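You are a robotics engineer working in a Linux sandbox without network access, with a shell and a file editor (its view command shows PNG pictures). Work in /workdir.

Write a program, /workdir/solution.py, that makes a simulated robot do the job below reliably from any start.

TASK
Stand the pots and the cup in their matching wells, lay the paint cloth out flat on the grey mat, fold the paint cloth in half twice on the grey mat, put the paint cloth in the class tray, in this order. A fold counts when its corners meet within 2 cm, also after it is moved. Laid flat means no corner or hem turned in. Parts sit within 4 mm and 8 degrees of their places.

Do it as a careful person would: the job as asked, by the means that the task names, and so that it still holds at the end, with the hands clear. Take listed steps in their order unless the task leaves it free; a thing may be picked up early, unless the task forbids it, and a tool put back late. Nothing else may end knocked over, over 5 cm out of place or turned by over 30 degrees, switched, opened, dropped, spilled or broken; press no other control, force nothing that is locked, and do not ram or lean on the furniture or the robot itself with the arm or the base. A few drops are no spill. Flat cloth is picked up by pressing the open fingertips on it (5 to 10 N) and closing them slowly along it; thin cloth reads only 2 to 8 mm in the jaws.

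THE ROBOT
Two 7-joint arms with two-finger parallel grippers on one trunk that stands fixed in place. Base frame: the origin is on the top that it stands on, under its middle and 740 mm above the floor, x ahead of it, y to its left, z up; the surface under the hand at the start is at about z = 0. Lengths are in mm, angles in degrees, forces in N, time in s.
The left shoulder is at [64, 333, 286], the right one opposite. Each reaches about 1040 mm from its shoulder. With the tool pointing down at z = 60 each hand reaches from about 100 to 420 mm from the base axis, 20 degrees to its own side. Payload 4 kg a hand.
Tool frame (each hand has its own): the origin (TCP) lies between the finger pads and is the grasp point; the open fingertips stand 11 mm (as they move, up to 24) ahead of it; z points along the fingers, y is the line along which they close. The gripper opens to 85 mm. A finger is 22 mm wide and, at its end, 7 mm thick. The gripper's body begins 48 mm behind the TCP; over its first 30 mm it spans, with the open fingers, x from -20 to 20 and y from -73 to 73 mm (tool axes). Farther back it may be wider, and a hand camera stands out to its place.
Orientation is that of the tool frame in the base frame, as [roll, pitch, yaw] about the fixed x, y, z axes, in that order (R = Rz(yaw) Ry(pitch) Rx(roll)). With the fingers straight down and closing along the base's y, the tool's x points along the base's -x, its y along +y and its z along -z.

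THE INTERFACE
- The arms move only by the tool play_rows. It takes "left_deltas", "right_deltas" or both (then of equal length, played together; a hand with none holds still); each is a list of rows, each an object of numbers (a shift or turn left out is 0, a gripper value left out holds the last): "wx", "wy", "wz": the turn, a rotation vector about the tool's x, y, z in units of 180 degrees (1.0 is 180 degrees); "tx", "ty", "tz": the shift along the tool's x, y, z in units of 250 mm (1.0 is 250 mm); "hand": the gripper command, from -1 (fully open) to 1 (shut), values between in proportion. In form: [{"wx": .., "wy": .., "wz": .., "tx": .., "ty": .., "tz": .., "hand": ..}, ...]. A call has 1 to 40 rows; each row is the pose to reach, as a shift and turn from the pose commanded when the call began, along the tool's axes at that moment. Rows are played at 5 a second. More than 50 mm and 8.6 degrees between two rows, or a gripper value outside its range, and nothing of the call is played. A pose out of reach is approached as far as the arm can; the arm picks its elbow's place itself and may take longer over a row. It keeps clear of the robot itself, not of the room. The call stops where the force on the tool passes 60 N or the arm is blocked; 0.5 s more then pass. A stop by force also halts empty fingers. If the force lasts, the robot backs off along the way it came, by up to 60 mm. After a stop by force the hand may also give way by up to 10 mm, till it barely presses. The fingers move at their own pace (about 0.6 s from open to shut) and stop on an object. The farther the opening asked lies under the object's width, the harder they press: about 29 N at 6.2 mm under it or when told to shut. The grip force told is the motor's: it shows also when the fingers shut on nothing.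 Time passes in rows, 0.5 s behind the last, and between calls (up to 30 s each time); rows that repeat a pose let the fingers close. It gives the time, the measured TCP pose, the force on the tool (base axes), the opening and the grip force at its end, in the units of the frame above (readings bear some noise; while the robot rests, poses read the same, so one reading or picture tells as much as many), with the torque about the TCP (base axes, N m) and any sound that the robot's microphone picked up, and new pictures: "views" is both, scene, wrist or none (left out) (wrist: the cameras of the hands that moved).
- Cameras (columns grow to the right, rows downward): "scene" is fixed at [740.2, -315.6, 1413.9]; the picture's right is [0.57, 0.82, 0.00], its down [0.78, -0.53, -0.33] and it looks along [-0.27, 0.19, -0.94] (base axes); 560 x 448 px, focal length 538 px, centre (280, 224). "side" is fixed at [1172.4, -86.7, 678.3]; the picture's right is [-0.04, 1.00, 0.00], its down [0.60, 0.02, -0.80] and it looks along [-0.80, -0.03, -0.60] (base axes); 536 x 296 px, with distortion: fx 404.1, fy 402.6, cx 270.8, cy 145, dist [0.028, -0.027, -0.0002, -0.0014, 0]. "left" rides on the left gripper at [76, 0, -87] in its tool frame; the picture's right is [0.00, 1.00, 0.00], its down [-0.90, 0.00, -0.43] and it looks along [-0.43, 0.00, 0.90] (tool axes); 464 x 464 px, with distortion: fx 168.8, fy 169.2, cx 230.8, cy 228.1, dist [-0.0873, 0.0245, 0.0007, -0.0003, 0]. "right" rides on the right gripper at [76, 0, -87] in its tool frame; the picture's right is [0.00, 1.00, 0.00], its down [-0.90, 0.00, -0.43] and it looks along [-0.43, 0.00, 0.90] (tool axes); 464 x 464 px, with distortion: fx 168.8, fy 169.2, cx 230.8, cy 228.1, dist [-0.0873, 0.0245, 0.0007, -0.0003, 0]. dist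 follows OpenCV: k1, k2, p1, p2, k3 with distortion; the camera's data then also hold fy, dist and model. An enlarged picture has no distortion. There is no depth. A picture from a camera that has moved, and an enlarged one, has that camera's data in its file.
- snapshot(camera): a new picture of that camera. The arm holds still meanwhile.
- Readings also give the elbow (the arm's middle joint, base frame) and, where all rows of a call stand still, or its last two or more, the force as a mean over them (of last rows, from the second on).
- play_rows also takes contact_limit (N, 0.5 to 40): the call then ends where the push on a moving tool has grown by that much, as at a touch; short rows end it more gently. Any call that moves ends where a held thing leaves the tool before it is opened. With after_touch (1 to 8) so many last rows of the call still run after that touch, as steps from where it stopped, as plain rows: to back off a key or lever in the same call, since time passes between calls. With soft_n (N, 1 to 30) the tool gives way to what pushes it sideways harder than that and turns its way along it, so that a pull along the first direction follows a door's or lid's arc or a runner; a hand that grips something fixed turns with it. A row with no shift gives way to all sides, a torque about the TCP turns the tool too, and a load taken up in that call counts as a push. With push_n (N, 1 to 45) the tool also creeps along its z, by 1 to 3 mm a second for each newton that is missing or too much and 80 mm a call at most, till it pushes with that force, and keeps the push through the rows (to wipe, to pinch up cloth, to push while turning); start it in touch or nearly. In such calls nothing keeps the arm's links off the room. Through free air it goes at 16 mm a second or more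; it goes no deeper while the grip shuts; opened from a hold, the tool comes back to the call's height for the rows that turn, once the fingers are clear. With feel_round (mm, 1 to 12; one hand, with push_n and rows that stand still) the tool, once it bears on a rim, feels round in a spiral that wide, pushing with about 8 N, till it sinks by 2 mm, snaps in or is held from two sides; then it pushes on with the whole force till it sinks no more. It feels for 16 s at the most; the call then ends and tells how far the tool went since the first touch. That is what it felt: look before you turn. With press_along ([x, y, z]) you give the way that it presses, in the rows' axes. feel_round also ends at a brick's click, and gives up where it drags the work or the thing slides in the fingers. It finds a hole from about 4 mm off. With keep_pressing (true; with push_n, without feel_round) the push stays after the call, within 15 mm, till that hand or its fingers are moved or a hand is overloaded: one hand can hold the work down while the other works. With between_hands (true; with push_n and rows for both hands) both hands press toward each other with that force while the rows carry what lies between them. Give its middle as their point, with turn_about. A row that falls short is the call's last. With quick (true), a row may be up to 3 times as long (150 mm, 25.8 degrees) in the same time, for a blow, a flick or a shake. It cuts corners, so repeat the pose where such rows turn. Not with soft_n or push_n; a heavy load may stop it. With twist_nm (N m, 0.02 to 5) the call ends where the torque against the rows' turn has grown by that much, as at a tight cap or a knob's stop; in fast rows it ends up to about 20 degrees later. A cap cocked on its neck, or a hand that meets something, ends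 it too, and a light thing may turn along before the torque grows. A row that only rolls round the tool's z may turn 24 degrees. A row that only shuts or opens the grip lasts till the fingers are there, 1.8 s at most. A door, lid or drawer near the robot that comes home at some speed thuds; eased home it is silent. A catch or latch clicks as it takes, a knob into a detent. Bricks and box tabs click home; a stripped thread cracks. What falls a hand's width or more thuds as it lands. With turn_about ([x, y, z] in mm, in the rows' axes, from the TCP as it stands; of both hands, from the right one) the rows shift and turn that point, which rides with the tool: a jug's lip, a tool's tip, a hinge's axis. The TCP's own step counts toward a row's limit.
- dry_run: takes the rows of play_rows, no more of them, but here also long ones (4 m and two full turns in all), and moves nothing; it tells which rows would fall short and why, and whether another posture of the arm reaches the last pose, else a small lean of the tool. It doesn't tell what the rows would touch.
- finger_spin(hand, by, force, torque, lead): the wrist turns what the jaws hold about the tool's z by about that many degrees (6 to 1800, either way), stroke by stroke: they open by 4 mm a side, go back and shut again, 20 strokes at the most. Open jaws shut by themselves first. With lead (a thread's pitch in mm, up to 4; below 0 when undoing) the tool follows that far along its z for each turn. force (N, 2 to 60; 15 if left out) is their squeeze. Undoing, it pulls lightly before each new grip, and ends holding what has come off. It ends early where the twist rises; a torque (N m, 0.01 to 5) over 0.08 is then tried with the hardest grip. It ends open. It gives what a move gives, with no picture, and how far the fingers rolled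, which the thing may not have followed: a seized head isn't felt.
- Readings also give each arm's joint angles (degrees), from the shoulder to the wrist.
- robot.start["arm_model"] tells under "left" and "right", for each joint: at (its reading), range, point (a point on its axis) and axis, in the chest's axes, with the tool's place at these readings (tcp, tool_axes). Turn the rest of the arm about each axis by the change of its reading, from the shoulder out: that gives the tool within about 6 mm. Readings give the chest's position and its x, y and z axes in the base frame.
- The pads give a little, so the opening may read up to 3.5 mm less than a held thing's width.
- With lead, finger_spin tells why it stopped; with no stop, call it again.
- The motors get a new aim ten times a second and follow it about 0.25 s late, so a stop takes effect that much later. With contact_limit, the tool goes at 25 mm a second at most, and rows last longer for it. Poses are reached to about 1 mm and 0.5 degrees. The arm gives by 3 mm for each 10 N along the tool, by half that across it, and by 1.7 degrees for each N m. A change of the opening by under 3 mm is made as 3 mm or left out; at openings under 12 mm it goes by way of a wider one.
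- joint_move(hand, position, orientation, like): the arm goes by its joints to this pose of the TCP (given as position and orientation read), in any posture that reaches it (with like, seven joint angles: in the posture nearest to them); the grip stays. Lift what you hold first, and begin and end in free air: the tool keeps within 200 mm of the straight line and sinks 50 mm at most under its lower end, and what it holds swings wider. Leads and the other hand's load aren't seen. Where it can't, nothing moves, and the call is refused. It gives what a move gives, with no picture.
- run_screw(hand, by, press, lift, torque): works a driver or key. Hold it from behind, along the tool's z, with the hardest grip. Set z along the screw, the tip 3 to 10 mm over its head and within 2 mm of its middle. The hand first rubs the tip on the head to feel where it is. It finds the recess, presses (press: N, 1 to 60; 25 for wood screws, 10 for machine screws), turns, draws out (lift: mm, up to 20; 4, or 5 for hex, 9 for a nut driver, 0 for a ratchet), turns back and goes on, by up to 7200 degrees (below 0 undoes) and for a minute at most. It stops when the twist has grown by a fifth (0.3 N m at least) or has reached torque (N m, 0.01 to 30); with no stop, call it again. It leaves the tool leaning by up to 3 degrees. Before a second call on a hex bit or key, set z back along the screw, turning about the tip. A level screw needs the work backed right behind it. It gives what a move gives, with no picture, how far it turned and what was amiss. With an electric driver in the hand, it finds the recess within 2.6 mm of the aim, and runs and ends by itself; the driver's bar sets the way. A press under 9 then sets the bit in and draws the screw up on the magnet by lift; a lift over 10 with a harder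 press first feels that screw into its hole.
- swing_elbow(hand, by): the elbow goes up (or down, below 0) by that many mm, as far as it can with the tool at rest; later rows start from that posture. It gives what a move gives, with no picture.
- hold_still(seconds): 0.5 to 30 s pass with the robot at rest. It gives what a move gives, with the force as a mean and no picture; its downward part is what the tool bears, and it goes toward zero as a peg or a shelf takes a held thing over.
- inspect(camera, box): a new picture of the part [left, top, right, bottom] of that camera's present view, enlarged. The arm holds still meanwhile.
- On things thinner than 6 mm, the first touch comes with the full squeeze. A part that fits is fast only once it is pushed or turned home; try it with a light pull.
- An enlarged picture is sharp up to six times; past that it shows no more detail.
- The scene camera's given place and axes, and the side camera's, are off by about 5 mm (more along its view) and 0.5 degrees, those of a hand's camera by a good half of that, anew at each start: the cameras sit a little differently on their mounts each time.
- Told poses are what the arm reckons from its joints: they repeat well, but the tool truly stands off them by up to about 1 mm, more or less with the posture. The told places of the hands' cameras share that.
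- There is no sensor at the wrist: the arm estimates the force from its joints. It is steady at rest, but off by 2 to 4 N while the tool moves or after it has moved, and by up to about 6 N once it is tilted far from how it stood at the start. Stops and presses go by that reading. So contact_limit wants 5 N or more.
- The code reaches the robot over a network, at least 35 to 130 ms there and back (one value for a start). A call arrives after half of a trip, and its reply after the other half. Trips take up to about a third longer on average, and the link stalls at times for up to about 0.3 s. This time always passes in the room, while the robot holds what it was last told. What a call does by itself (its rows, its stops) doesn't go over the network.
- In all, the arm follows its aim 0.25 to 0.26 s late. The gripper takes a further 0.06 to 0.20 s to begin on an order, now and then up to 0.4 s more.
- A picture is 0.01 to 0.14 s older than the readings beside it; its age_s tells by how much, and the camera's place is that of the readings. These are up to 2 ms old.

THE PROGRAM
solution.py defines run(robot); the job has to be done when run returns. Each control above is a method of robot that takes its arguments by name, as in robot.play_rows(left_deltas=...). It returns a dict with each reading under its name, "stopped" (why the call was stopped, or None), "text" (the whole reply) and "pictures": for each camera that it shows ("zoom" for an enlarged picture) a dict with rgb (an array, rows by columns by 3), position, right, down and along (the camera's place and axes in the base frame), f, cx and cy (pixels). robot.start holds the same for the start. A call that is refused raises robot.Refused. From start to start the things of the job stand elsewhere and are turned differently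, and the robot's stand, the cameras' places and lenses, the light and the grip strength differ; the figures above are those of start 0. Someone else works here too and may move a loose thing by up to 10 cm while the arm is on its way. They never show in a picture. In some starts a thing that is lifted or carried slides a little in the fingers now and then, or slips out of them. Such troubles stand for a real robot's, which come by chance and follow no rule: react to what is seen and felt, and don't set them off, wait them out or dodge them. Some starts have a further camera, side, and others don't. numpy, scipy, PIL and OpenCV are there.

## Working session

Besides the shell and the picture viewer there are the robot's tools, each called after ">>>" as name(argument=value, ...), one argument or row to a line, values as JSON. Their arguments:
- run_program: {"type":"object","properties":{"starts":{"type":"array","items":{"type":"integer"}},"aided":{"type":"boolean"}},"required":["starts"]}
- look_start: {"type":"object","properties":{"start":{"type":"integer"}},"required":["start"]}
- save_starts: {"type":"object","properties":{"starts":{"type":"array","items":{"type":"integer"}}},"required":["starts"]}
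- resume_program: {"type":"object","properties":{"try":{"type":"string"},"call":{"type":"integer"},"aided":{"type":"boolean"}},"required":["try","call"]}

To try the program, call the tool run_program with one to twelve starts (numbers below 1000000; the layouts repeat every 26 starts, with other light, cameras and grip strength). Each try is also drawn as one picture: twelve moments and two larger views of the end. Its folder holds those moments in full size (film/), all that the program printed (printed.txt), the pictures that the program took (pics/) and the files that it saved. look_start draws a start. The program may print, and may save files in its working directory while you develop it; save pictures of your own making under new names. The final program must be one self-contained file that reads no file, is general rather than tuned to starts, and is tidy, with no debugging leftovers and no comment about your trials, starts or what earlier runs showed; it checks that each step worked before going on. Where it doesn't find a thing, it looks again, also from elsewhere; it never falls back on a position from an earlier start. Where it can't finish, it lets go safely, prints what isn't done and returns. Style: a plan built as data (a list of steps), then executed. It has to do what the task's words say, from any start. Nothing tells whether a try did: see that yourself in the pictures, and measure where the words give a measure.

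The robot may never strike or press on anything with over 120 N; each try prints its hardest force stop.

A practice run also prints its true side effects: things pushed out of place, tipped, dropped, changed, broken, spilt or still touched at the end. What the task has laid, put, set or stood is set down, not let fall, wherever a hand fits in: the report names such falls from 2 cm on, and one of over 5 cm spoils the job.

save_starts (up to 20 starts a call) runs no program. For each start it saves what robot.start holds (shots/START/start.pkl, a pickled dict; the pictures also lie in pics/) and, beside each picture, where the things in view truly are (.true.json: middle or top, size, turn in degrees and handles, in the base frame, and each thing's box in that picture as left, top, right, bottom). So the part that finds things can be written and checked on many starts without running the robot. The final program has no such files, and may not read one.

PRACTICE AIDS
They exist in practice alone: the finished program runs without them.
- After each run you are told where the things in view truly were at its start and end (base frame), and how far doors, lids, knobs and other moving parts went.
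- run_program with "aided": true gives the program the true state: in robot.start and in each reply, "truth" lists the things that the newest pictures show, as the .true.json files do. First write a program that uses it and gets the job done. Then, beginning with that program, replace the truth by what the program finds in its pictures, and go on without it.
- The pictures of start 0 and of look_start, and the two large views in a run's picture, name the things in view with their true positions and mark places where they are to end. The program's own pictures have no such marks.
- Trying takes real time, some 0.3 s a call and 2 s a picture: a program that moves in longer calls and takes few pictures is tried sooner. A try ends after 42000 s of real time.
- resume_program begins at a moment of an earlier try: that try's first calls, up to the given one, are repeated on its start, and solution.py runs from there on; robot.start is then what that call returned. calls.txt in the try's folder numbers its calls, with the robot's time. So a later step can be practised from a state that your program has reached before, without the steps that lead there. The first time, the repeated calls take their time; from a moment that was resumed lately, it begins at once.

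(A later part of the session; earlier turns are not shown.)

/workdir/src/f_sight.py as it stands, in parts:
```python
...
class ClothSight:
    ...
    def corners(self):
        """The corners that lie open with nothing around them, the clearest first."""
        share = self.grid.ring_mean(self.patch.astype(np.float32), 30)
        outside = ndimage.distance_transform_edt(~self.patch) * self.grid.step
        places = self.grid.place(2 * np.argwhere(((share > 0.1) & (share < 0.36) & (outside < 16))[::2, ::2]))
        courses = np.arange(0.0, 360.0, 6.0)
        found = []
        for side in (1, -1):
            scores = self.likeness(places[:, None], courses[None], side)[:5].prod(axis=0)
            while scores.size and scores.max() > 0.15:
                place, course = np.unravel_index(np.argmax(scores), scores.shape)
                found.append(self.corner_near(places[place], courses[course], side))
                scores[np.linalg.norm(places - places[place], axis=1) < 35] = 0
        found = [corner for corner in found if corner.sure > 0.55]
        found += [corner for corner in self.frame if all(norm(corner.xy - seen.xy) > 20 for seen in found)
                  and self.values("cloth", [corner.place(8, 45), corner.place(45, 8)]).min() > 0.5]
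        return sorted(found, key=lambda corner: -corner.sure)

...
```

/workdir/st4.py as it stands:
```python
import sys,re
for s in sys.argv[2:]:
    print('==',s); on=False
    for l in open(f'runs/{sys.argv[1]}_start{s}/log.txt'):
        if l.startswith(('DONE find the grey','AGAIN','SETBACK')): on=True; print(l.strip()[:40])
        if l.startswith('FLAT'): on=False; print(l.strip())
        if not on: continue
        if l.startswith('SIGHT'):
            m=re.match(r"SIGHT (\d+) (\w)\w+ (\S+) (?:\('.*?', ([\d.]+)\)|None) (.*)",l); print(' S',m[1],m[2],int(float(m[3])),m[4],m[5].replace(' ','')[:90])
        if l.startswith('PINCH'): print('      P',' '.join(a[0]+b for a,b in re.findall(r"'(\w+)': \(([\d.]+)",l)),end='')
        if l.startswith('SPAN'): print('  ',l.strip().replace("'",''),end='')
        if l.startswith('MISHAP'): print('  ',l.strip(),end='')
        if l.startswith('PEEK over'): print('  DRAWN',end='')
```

```bash
cd /workdir && python3 st4.py 049 235 236 239 241 242 244 | sed 's/np.float32//g' | cut -c1-170
```

```text
== 235
DONE find the grey mat 123.3
 S 1 r 128 0.28 [(3,7,-1,0.83,0.9)]
      P l3.2 S 2 r 163 0.42 [(1,3,-1,0.99,1.0),(1,100,1,0.93,0.8)]
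      P r3.2   SPAN diagonal 439 {left: 0.68, right: 0.99} S 3 l 196 0.51 [(0,4,1,0.98,1.0),(3,47,-1,0.93,0.8),(2,2,-1,0.8,1.0)]
      P l2.8   SPAN long 377 {left: 0.98, right: 0.84} S 4 r 232 0.72 [(2,2,-1,1.0,1.0),(1,37,1,0.93,1.0),(3,19,1,1.0,0.7)]
  DRAWN S 5 r 251 1.0 [(1,3,1,1.0,1.0),(0,3,-1,1.0,1.0),(2,2,-1,0.99,1.0),(3,19,1,1.0,0.6)]
      P l5.3 r3.7   SPAN long 376 {left: 0.7, right: 0.69} S 6 r 286 0.77 [(0,2,1,1.0,1.0),(1,3,-1,0.99,1.0),(2,51,1,0.83,0.3)]
  DRAWN S 7 r 305 1.0 [(1,2,-1,1.0,1.0),(2,2,1,1.0,1.0),(3,2,-1,0.99,1.0),(0,2,1,0.99,1.0)]
FLAT 305.6 1.0
SETBACK fold the cloth a second time 376
 S 10 r 378 0.26 [(1,137,-1,0.98,1.0),(0,7,1,0.93,1.0)]
 S 11 r 380 0.26 [(1,138,-1,0.99,1.0),(0,9,1,0.94,0.9)]
      P l6.9 S 12 r 417 0.17 [(3,2,1,0.91,1.0)]
   MISHAP the hands found no way to take the cloth S 13 r 437 0.18 [(2,4,1,1.0,1.0),(3,50,-1,0.83,0.7)]
      P l12.9 S 14 r 471 0.59 [(3,9,1,1.0,1.0),(0,2,-1,0.99,1.0)]
      P r3.7   SPAN diagonal 366 {left: -0.45, right: 0.69} S 15 l 503 0.36 [(3,21,-1,0.86,1.0)]
      P l2.3   MISHAP the cloth left the right hand S 16 r 542 0.51 [(1,12,-1,1.0,0.9)]
      P r4.4   MISHAP the cloth left the right hand S 17 r 585 0.42 [(1,6,-1,1.0,1.0),(1,114,1,0.97,0.3)]
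      P r4.4   MISHAP the cloth left the right hand S 18 r 627 0.28 []
      P l12.9 S 19 r 657 0.34 [(1,4,1,0.8,1.0)]
      P r3.7   MISHAP the cloth left the right hand S 20 r 703 0.36 [(2,2,1,1.0,1.0),(1,2,1,0.7,1.0)]
      P r3.7   SPAN diagonal 385 {left: (-0.21), right: 0.4} S 21 l 748 0.33 [(1,19,-1,0.56,1.0)]
      P l6.4   SPAN diagonal 337 {left: (-0.19), right: 0.25} S 22 l 777 0.31 [(0,4,-1,0.73,1.0),(1,25,-1,0.6,1.0)]
      P l3.7   SPAN long 378 {left: 0.43, right: 0.1} S 23 r 811 0.12 []
   MISHAP the hands found no way to take the cloth S 24 r 834 0.36 [(1,51,-1,0.93,1.0)]
      P r3.2   SPAN diagonal 420 {left: 0.28, right: 0.45} S 25 l 864 0.52 [(1,3,-1,0.97,1.0),(3,17,1,0.99,0.0)]
      P l3.9   SPAN diagonal 326 {left: 0.69, right: 0.3} S 26 r 898 0.74 [(0,2,1,0.99,1.0),(1,2,-1,0.99,1.0),(2,67,1,0.6,0.9)]
 S 27 r 904 0.79 [(0,1,1,0.99,1.0),(1,2,-1,0.99,1.0),(3,43,-1,0.91,1.0),(2,67,1,0.6,0.9)]
      P l3.7 r2.3   SPAN long 379 {left: 0.69, right: 0.99}== 236
DONE find the grey mat 138.2
 S 1 r 145 0.29 []
      P l5.5 S 2 r 186 0.36 [(1,3,-1,1.0,1.0)]
      P r2.9   SPAN diagonal 296 {left: (-0.12), right: 1.0} S 3 l 240 0.36 [(3,8,-1,0.86,1.0),(3,73,1,0.92,0.0)]
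      P l3.1   SPAN diagonal 437 {left: 0.86, right: 0.85} S 4 r 277 0.5 [(2,5,1,0.99,1.0),(0,4,-1,0.85,1.0),(0,75,1,0.57,1.0)]
      P r3.6   SPAN long 368 {left: 0.71, right: 0.69} S 5 r 319 0.67 [(1,3,-1,0.99,1.0),(0,2,1,0.99,1.0),(2,31,1,0.96,1.0)]
  DRAWN S 6 r 347 0.99 [(0,1,1,0.99,1.0),(3,1,-1,0.98,1.0),(1,2,-1,0.97,1.0),(2,4,1,0.55,1.0)]
 S 7 r 358 0.99 [(0,1,1,0.99,1.0),(3,1,-1,0.98,1.0),(1,2,-1,0.97,1.0),(2,6,np.float64(1.0),0.9,0.0)]
      P l3.6 r4.3   SPAN long 375 {left: 0.68, right: 0.6} S 8 r 401 0.8 [(1,2,-1,1.0,1.0),(0,1,1,1.0,1.0)]
  DRAWN S 9 r 428 0.99 [(3,2,-1,1.0,1.0),(0,1,1,0.99,1.0),(1,2,-1,0.97,1.0),(2,4,np.float64(1.0),0.9,0.0)]
 S 10 r 439 0.99 [(0,1,1,0.99,1.0),(3,1,-1,0.99,1.0),(1,2,-1,0.97,1.0),(2,3,np.float64(1.0),0.9,0.0)]
      P l3.1 r4.8   SPAN short 254 {left: 0.97, right: 0.6} S 11 r 479 0.81 [(0,2,-1,0.97,1.0),(3,2,1,0.84,1.0)]
  DRAWN S 12 r 505 1.0 [(2,3,-1,1.0,1.0),(1,1,1,0.99,1.0),(3,2,1,0.99,1.0),(0,1,-1,0.99,1.0)]
FLAT 505.9 1.0
SETBACK fold the cloth a second time 601
 S 15 r 604 0.35 [(3,17,1,0.94,0.0)]
 S 16 r 606 0.35 [(3,17,1,0.94,0.0)]
      P l5.3 S 17 r 643 0.25 [(2,5,-1,0.71,1.0)]
      P r4.1   SPAN diagonal 234 {left: -0.45, right: 0.41} S 18 l 688 0.41 [(0,2,1,0.99,1.0),(3,92,-1,0.97,1.0)]
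      P l3.6   SPAN diagonal 438 {left: 0.69, right: 0.26} S 19 r 725 0.41 [(3,2,1,0.99,1.0),(1,1,-1,0.67,1.0)]
      P r0.0   MISHAP the cloth left the right hand S 20 r 738 0.41 [(3,2,1,0.99,1.0),(1,4,-1,0.61,1.0)]
      P r0.0   MISHAP the cloth left the right hand S 21 r 773 0.34 [(2,3,-1,0.99,1.0),(2,138,1,0.97,0.0)]
      P r3.1   SPAN diagonal 439 {left: 0.54, right: 0.99} S 22 l 809 0.53 [(1,5,-1,0.96,1.0),(3,5,1,0.72,1.0),(2,16,1,0.58,1.0)]
      P l4.1   SPAN long 376 {left: 0.42, right: 0.84} S 23 l 844 0.09 []
   MISHAP the hands found no way to take the cloth S 24 l 866 0.33 [(0,4,-1,0.75,1.0),(1,7,1,0.56,1.0)]
      P l3.6   SPAN diagonal 439 {left: 0.45, right: 0.69} S 25 l 904 0.42 [(1,5,-1,0.89,1.0)]
      P l3.6   MISHAP the cloth left the right hand S 26 r 948 0.42 [(3,35,-1,0.98,1.0)]
      P r7.7   MISHAP the cloth left the right hand S 27 r 992 0.44 [(3,1,-1,1.0,1.0),(0,115,1,0.97,0.3)]
== 239
DONE find the grey mat 143.1
 S 1 r 148 0.29 [(1,33,-1,0.75,1.0)]
      P l3.6 S 2 r 185 0.56 [(1,1,-1,1.0,1.0)]
      P r2.5   SPAN diagonal 407 {left: (-0.07), right: 1.0} S 3 l 215 0.59 [(0,4,1,0.98,1.0),(3,11,-1,0.88,1.0)]
      P l3.1   SPAN long 382 {left: 0.98, right: 0.85} S 4 r 251 0.72 [(3,8,1,1.0,1.0),(2,4,-1,0.99,1.0),(1,44,1,0.84,1.0)]
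  DRAWN S 5 r 271 1.0 [(3,8,1,0.99,1.0),(0,3,-1,0.98,1.0),(2,3,-1,0.98,1.0),(1,3,1,0.97,1.0)]
FLAT 271.0 1.0
AGAIN 406.1
 S 9 r 411 0.27 [(3,131,-1,0.95,1.0)]
      P r3.9 S 10 l 442 0.24 [(3,37,1,0.95,1.0),(0,48,-1,0.94,1.0)]
      P l2.5   SPAN diagonal 268 {left: 0.95, right: -0.45} S 11 r 487 0.37 [(1,122,-1,0.64,1.0),(2,4,1,0.63,1.0)]
      P r4.5   SPAN diagonal 369 {left: 0.8, right: 0.34} S 12 r 523 0.41 [(3,5,1,1.0,1.0)]
      P r5.9   SPAN diagonal 358 {left: 0.65, right: 0.15} S 13 r 558 0.42 [(3,4,1,0.99,1.0),(1,16,1,0.63,1.0)]
      P r3.9   SPAN diagonal 243 {left: 0.5, right: (-0.26)} S 14 r 605 0.33 [(1,71,-1,0.93,1.0),(2,2,1,0.84,1.0)]
      P r6.4   SPAN diagonal 374 {left: 0.35, right: 0.63} S 15 l 642 0.48 [(3,2,1,1.0,1.0),(2,9,-1,0.96,1.0),(0,38,-1,0.66,1.0)]
      P l4.8   SPAN long 385 {left: 0.7, right: 0.48} S 16 r 679 0.13 []
   MISHAP the hands found no way to take the cloth S 17 r 702 0.39 [(2,33,1,1.0,1.0)]
      P r10.4   SPAN diagonal 402 {left: 0.55, right: 0.15} S 18 r 731 0.46 [(0,4,1,0.99,1.0),(2,14,1,0.91,0.8)]
      P r4.8   SPAN diagonal 363 {left: 0.4, right: (0.06)} S 19 r 767 0.51 [(0,4,1,0.99,1.0),(2,5,1,0.93,1.0)]
      P r9.2   SPAN diagonal 366 {left: 0.25, right: (0.08)} S 20 r 798 0.39 [(0,5,1,0.97,1.0),(1,4,-1,0.62,1.0)]
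 S 21 r 804 0.41 [(0,4,1,0.78,1.0),(3,95,-1,0.64,0.9),(1,4,-1,0.57,1.0)]
      P l3.9 r3.6   SPAN long 374 {left: 0.48, right: 0.27} S 22 r 842 0.7 [(3,6,1,1.0,1.0),(1,43,1,0.79,1.0),(2,7,-1,0.73,1.0)]
  DRAWN S 23 r 864 0.99 [(3,6,1,0.99,1.0),(0,4,-1,0.96,1.0),(2,8,-1,0.93,1.0),(1,4,1,0.86,1.0)]
      P l3.1 r3.1   SPAN long 382 {left: 0.99, right: 0.93} S 24 r 899 0.82 [(1,2,-1,0.99,1.0),(0,6,1,0.99,1.0),(2,52,1,0.86,1.0),(3,21,-1,0.85,0.3)]
  DRAWN S 25 r 919 1.0 [(0,5,1,0.99,1.0),(3,4,-1,0.99,1.0),(1,3,-1,0.97,1.0),(2,0,1,0.94,1.0)]
FLAT 919.0 1.0
== 241
DONE find the grey mat 136.9
 S 1 r 142 0.3 []
      P l3.5 S 2 r 178 0.63 [(1,4,-1,1.0,1.0),(2,32,1,1.0,1.0)]
      P r2.4   SPAN diagonal 401 {left: -0.0, right: 1.0} S 3 l 205 0.64 [(0,2,1,0.98,1.0),(3,5,-1,0.79,1.0)]
      P l2.8   SPAN long 367 {left: 0.98, right: 0.85} S 4 r 240 0.77 [(2,4,-1,1.0,1.0),(3,0,1,1.0,1.0),(0,37,-1,0.77,0.4)]
  DRAWN S 5 r 260 0.99 [(1,2,1,1.0,1.0),(0,2,-1,1.0,1.0),(3,1,1,1.0,1.0),(2,4,-1,1.0,1.0)]
FLAT 260.6 0.99
AGAIN 382.1
 S 9 r 385 0.25 [(3,135,-1,1.0,1.0),(1,3,1,0.98,1.0)]
      P r2.8 S 10 l 420 0.45 [(0,4,1,0.82,1.0),(1,51,1,0.7,1.0),(1,90,-1,0.67,1.0),(3,4,-1,0.63,1.0)]
      P l3.8   SPAN diagonal 272 {left: 0.52, right: -0.15} S 11 r 458 0.24 []
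      P r3.1   SPAN diagonal 391 {left: 0.37, right: 0.45} S 12 l 495 0.35 [(1,2,-1,0.97,1.0),(3,3,1,0.62,0.9)]
      P l3.5   SPAN diagonal 337 {left: 0.32, right: 0.3} S 13 r 534 0.33 [(1,2,-1,1.0,1.0)]
      P r2.8   SPAN diagonal 329 {left: 0.17, right: 1.0} S 14 l 568 0.31 [(3,71,1,0.95,1.0),(1,14,1,0.73,0.9)]
      P l3.1   SPAN long 386 {left: 0.95, right: 0.85} S 15 r 604 0.11 [(0,3,1,0.9,1.0),(1,20,-1,0.74,1.0)]
   MISHAP the hands found no way to take the cloth S 16 r 627 0.31 [(1,5,-1,1.0,1.0),(2,45,1,0.96,1.0)]
      P r3.1   SPAN diagonal 425 {left: 0.8, right: 1.0} S 17 l 661 0.5 [(2,4,-1,0.92,1.0),(3,5,1,0.62,1.0),(3,90,-1,0.61,1.0),(0,41,1,0.86,0.0)]
      P l2.8   SPAN long 386 {left: 0.86, right: 0.85} S 18 r 696 0.71 [(3,2,1,1.0,1.0),(2,2,-1,1.0,1.0),(1,48,1,0.91,1.0)]
  DRAWN S 19 r 716 1.0 [(0,4,-1,1.0,1.0),(3,3,1,1.0,1.0),(1,6,1,1.0,1.0),(2,2,-1,0.99,1.0)]
FLAT 716.1 1.0
== 242
DONE find the grey mat 270.9
 S 1 r 276 0.27 [(3,6,-1,0.74,1.0),(1,17,-1,0.73,1.0)]
      P l2.3 S 2 r 309 0.55 [(2,79,1,1.0,1.0),(1,3,-1,1.0,1.0)]
      P r2.3   SPAN diagonal 438 {left: 0.59, right: 1.0} S 3 l 347 0.52 [(0,3,1,0.98,1.0),(2,4,-1,0.96,1.0),(3,32,-1,0.81,1.0)]
      P l2.3   SPAN long 373 {left: 0.98, right: 0.85} S 4 r 380 0.8 [(2,4,-1,0.99,1.0),(3,18,1,0.99,0.8),(1,30,1,0.92,1.0),(0,15,-1,0.74,0.5)]
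  DRAWN S 5 r 400 0.99 [(0,1,-1,1.0,1.0),(2,4,-1,1.0,1.0),(1,5,1,0.99,1.0),(3,18,1,0.99,0.9)]
FLAT 400.6 0.99
AGAIN 519.9
 S 9 r 523 0.25 [(2,4,1,1.0,1.0),(3,138,-1,0.95,1.0)]
      P r7.2 S 10 l 560 0.26 [(0,1,-1,0.96,1.0)]
      P l2.9   SPAN diagonal 165 {left: 0.96, right: -0.45}   MISHAP the hands found no way to take the cloth   MISHAP the hands found no way to take the cloth   MISHAP t
      P l3.5 S 12 r 653 0.39 [(0,124,1,1.0,1.0),(0,0,-1,0.95,1.0)]
      P r2.9   SPAN diagonal 368 {left: -0.0, right: 0.95} S 13 l 688 0.5 [(3,28,-1,0.89,0.2),(1,28,1,0.93,0.0)]
      P l2.3   SPAN long 379 {left: 0.93, right: 0.8} S 14 r 722 0.74 [(2,1,1,0.99,1.0),(3,27,-1,1.0,0.0),(0,39,1,0.83,0.1),(1,40,-1,0.71,0.5)]
  DRAWN S 15 r 741 1.0 [(2,2,1,1.0,1.0),(1,3,-1,1.0,1.0),(0,2,1,1.0,1.0),(3,27,-1,0.99,0.0)]
      P l2.3 r2.3   SPAN short 256 {left: 1.0, right: 0.99} S 16 r 776 0.84 [(2,3,1,0.93,1.0),(1,27,-1,1.0,0.0)]
  DRAWN S 17 r 798 1.0 [(0,2,1,1.0,1.0),(3,6,-1,0.99,1.0),(2,3,1,0.98,1.0),(1,28,-1,1.0,0.0)]
      P l2.3 r2.3   SPAN long 372 {left: 1.0, right: 1.0} S 18 r 830 0.78 [(3,9,1,1.0,1.0),(2,4,-1,1.0,1.0),(1,48,1,0.77,1.0),(0,34,-1,0.72,0.7)]
  DRAWN S 19 r 851 1.0 [(0,4,-1,1.0,1.0),(3,10,1,1.0,1.0),(2,6,-1,0.98,1.0),(1,21,1,0.99,0.6)]
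      P l2.3 r2.3   SPAN long 376 {left: 1.0, right: 0.99} S 20 r 887 0.79 [(2,5,-1,1.0,1.0),(3,10,1,0.99,1.0),(1,33,1,0.9,1.0),(0,4,-1,0.74,0.5)]
  DRAWN S 21 r 907 1.0 [(2,4,-1,1.0,1.0),(3,10,1,1.0,1.0),(0,0,-1,0.99,1.0),(1,23,1,0.98,0.0)]
      P l2.3 r2.3   SPAN short 261 {left: 1.0, right: 0.98} S 22 r 943 0.84 [(3,4,-1,0.99,1.0),(0,4,1,0.92,1.0)]
  DRAWN S 23 r 973 1.0 [(2,4,1,1.0,1.0),(1,8,-1,1.0,1.0),(0,4,1,0.99,1.0),(3,4,-1,0.95,1.0)]
FLAT 973.8 1.0
SETBACK fold the cloth a second time 109
 S 26 r 1105 0.35 [(0,2,1,1.0,1.0)]
 S 27 r 1114 0.35 [(0,2,1,0.99,1.0)]
      P l8.4 S 28 r 1155 0.34 [(2,1,1,1.0,1.0),(1,115,-1,0.99,1.0)]
== 244
DONE find the grey mat 180.3
 S 1 r 185 0.3 [(3,7,-1,0.8,1.0)]
      P l2.9 S 2 r 221 0.41 [(1,3,-1,1.0,1.0),(2,42,1,1.0,1.0)]
      P r2.3   SPAN diagonal 439 {left: 0.65, right: 1.0} S 3 l 250 0.55 [(0,5,1,0.99,1.0),(3,41,-1,0.8,1.0),(2,4,-1,0.75,1.0)]
      P l2.3   SPAN long 378 {left: 0.99, right: 0.85} S 4 r 281 0.72 [(3,3,1,1.0,1.0),(2,0,-1,0.99,1.0),(1,50,1,0.89,1.0)]
  DRAWN S 5 r 300 1.0 [(0,3,-1,1.0,1.0),(3,2,1,1.0,1.0),(1,1,1,1.0,1.0),(2,1,-1,0.99,1.0)]
FLAT 300.7 1.0
AGAIN 425.3
 S 9 r 427 0.25 [(3,133,-1,0.99,1.0),(1,5,1,0.97,1.0)]
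      P l2.9 S 10 r 464 0.38 [(3,2,1,1.0,1.0),(0,115,-1,0.98,1.0)]
      P r3.2   SPAN diagonal 353 {left: -0.15, right: 1.0} S 11 l 501 0.55 [(2,4,-1,0.98,1.0),(1,74,1,0.61,1.0)]
      P l3.6   SPAN long 376 {left: 0.68, right: 0.85} S 12 l 534 0.73 [(0,4,-1,1.0,1.0),(1,5,1,1.0,1.0),(2,16,-1,0.97,1.0),(3,38,1,0.55,1.0)]
  DRAWN S 13 r 553 1.0 [(2,6,-1,1.0,1.0),(0,3,-1,1.0,1.0),(1,2,1,0.99,1.0),(3,3,1,0.97,1.0)]
FLAT 553.6 1.0
SETBACK fold the cloth a second time 633
 S 16 r 635 0.28 [(0,118,-1,0.72,1.0)]
 S 17 r 638 0.28 []
      P l2.0 S 18 r 669 0.49 [(1,28,-1,1.0,1.0),(2,7,1,0.99,1.0),(0,95,-1,0.62,1.0)]
      P r3.6   SPAN diagonal 340 {left: -0.15, right: 0.7} S 19 l 704 0.38 [(2,5,-1,0.77,1.0)]
      P l5.9   SPAN diagonal 349 {left: (0.12), right: 0.55} S 20 l 743 0.47 [(2,3,-1,0.97,1.0)]
      P l3.2   SPAN diagonal 294 {left: (0.13), right: 0.4} S 21 l 788 0.44 [(3,4,-1,1.0,1.0),(0,4,1,0.87,1.0)]
      P l2.3   SPAN diagonal 437 {left: 1.0, right: 0.25} S 22 r 820 0.44 [(0,3,-1,0.96,1.0),(2,8,1,0.76,1.0),(1,4,-1,0.65,1.0)]
      P r0.0   MISHAP the cloth left the right hand S 23 r 835 0.44 [(0,4,-1,0.96,1.0),(1,6,-1,0.66,1.0)]
      P r3.6   SPAN diagonal 322 {left: 0.85, right: 0.1} S 24 r 869 0.7 [(0,3,-1,1.0,1.0),(1,3,1,0.84,1.0)]
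      P r4.0   SPAN diagonal 437 {left: 0.7, right: 0.54} S 25 r 903 0.44 [(0,4,-1,1.0,1.0),(3,46,1,0.59,1.0)]
      P r4.9   SPAN diagonal 395 {left: 0.55, right: (0.13)} S 26 r 938 0.48 [(0,3,-1,1.0,1.0)]
      P r5.2   SPAN diagonal 376 {left: 0.4, right: (0.13)} S 27 r 972 0.58 [(0,5,-1,1.0,1.0),(3,40,1,0.7,0.9)]
      P r2.0   SPAN diagonal 177 {left: 0.25, right: 0.42}
```

```bash
cd /workdir && ls && wc -l src/*.py && cat build.sh && ls runs | tail -30
```

```text
build.sh
cd.py
cl.sh
corners.py
dev.py
ex.sh
fake.py
hg.py
l.sh
lg.py
looks.py
mont.py
mt.py
pics
pin.py
runs
sh.sh
shots
sights.py
solution.py
src
src_035
src_044
src_046
src_047
src_048
st.py
st2.py
st3.py
st4.py
start0
sum.sh
t1.py
t10.py
t11.py
t12.py
t13.py
t14.py
t15.py
t16.py
t17.py
t18.py
t19.py
t2.py
t20.py
t21.py
t22.py
t23.py
t24.py
t25.py
t26.py
t27.py
t28.py
t29.py
t3.py
t30.py
t31.py
t32.py
t33.py
t34.py
t35.py
t36.py
t37.py
t38.py
t39.py
t4.py
t40.py
t41.py
t42.py
t43.py
t44.py
t45.py
t46.py
t47.py
t5.py
t6.py
t7.py
t8.py
t9.py
tile.py
tray_pics.json
v
xr.sh
   273 src/a_motion.py
   121 src/b_camera.py
   255 src/c_rigid.py
   462 src/d_pots.py
    18 src/e1.py
    46 src/e10.py
   135 src/e11.py
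    19 src/e12.py
    36 src/e13.py
    73 src/e14.py
    19 src/e15.py
    26 src/e16.py
    18 src/e17.py
    69 src/e18.py
    15 src/e19.py
    14 src/e2.py
    71 src/e20.py
   119 src/e20f.py
    68 src/e21.py
    12 src/e22.py
    15 src/e23.py
    16 src/e24.py
    74 src/e24f.py
    14 src/e25.py
    72 src/e25f.py
    15 src/e3.py
     8 src/e4.py
   102 src/e5.py
    68 src/e6.py
   105 src/e7.py
    79 src/e8.py
   130 src/e9.py
   243 src/f_sight.py
   315 src/g_hands.py
   490 src/g_work.py
    58 src/h_plan.py
    61 src/x_base.py
    48 src/x_dev.py
    48 src/x_exp.py
    63 src/x_lab.py
  3893 total
#!/bin/sh
cd /workdir/src && cat a_motion.py b_camera.py c_rigid.py d_pots.py $(ls f_*.py g_*.py 2>/dev/null) x_dev.py $([ $1 = h_plan ] || echo x_exp.py) $1.py > ../solution.py && cd .. && python3 -c "import solution"
047_start145
047_start147
047_start150
047_start153
047_start154
047_start155
048_start208
048_start211
048_start212
048_start214
048_start217
048_start219
048_start220
048_start222
048_start224
048_start227
048_start229
048_start230
049_start235
049_start236
049_start239
049_start241
049_start242
049_start244
049_start247
049_start249
049_start251
049_start252
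049_start254
049_start257
```

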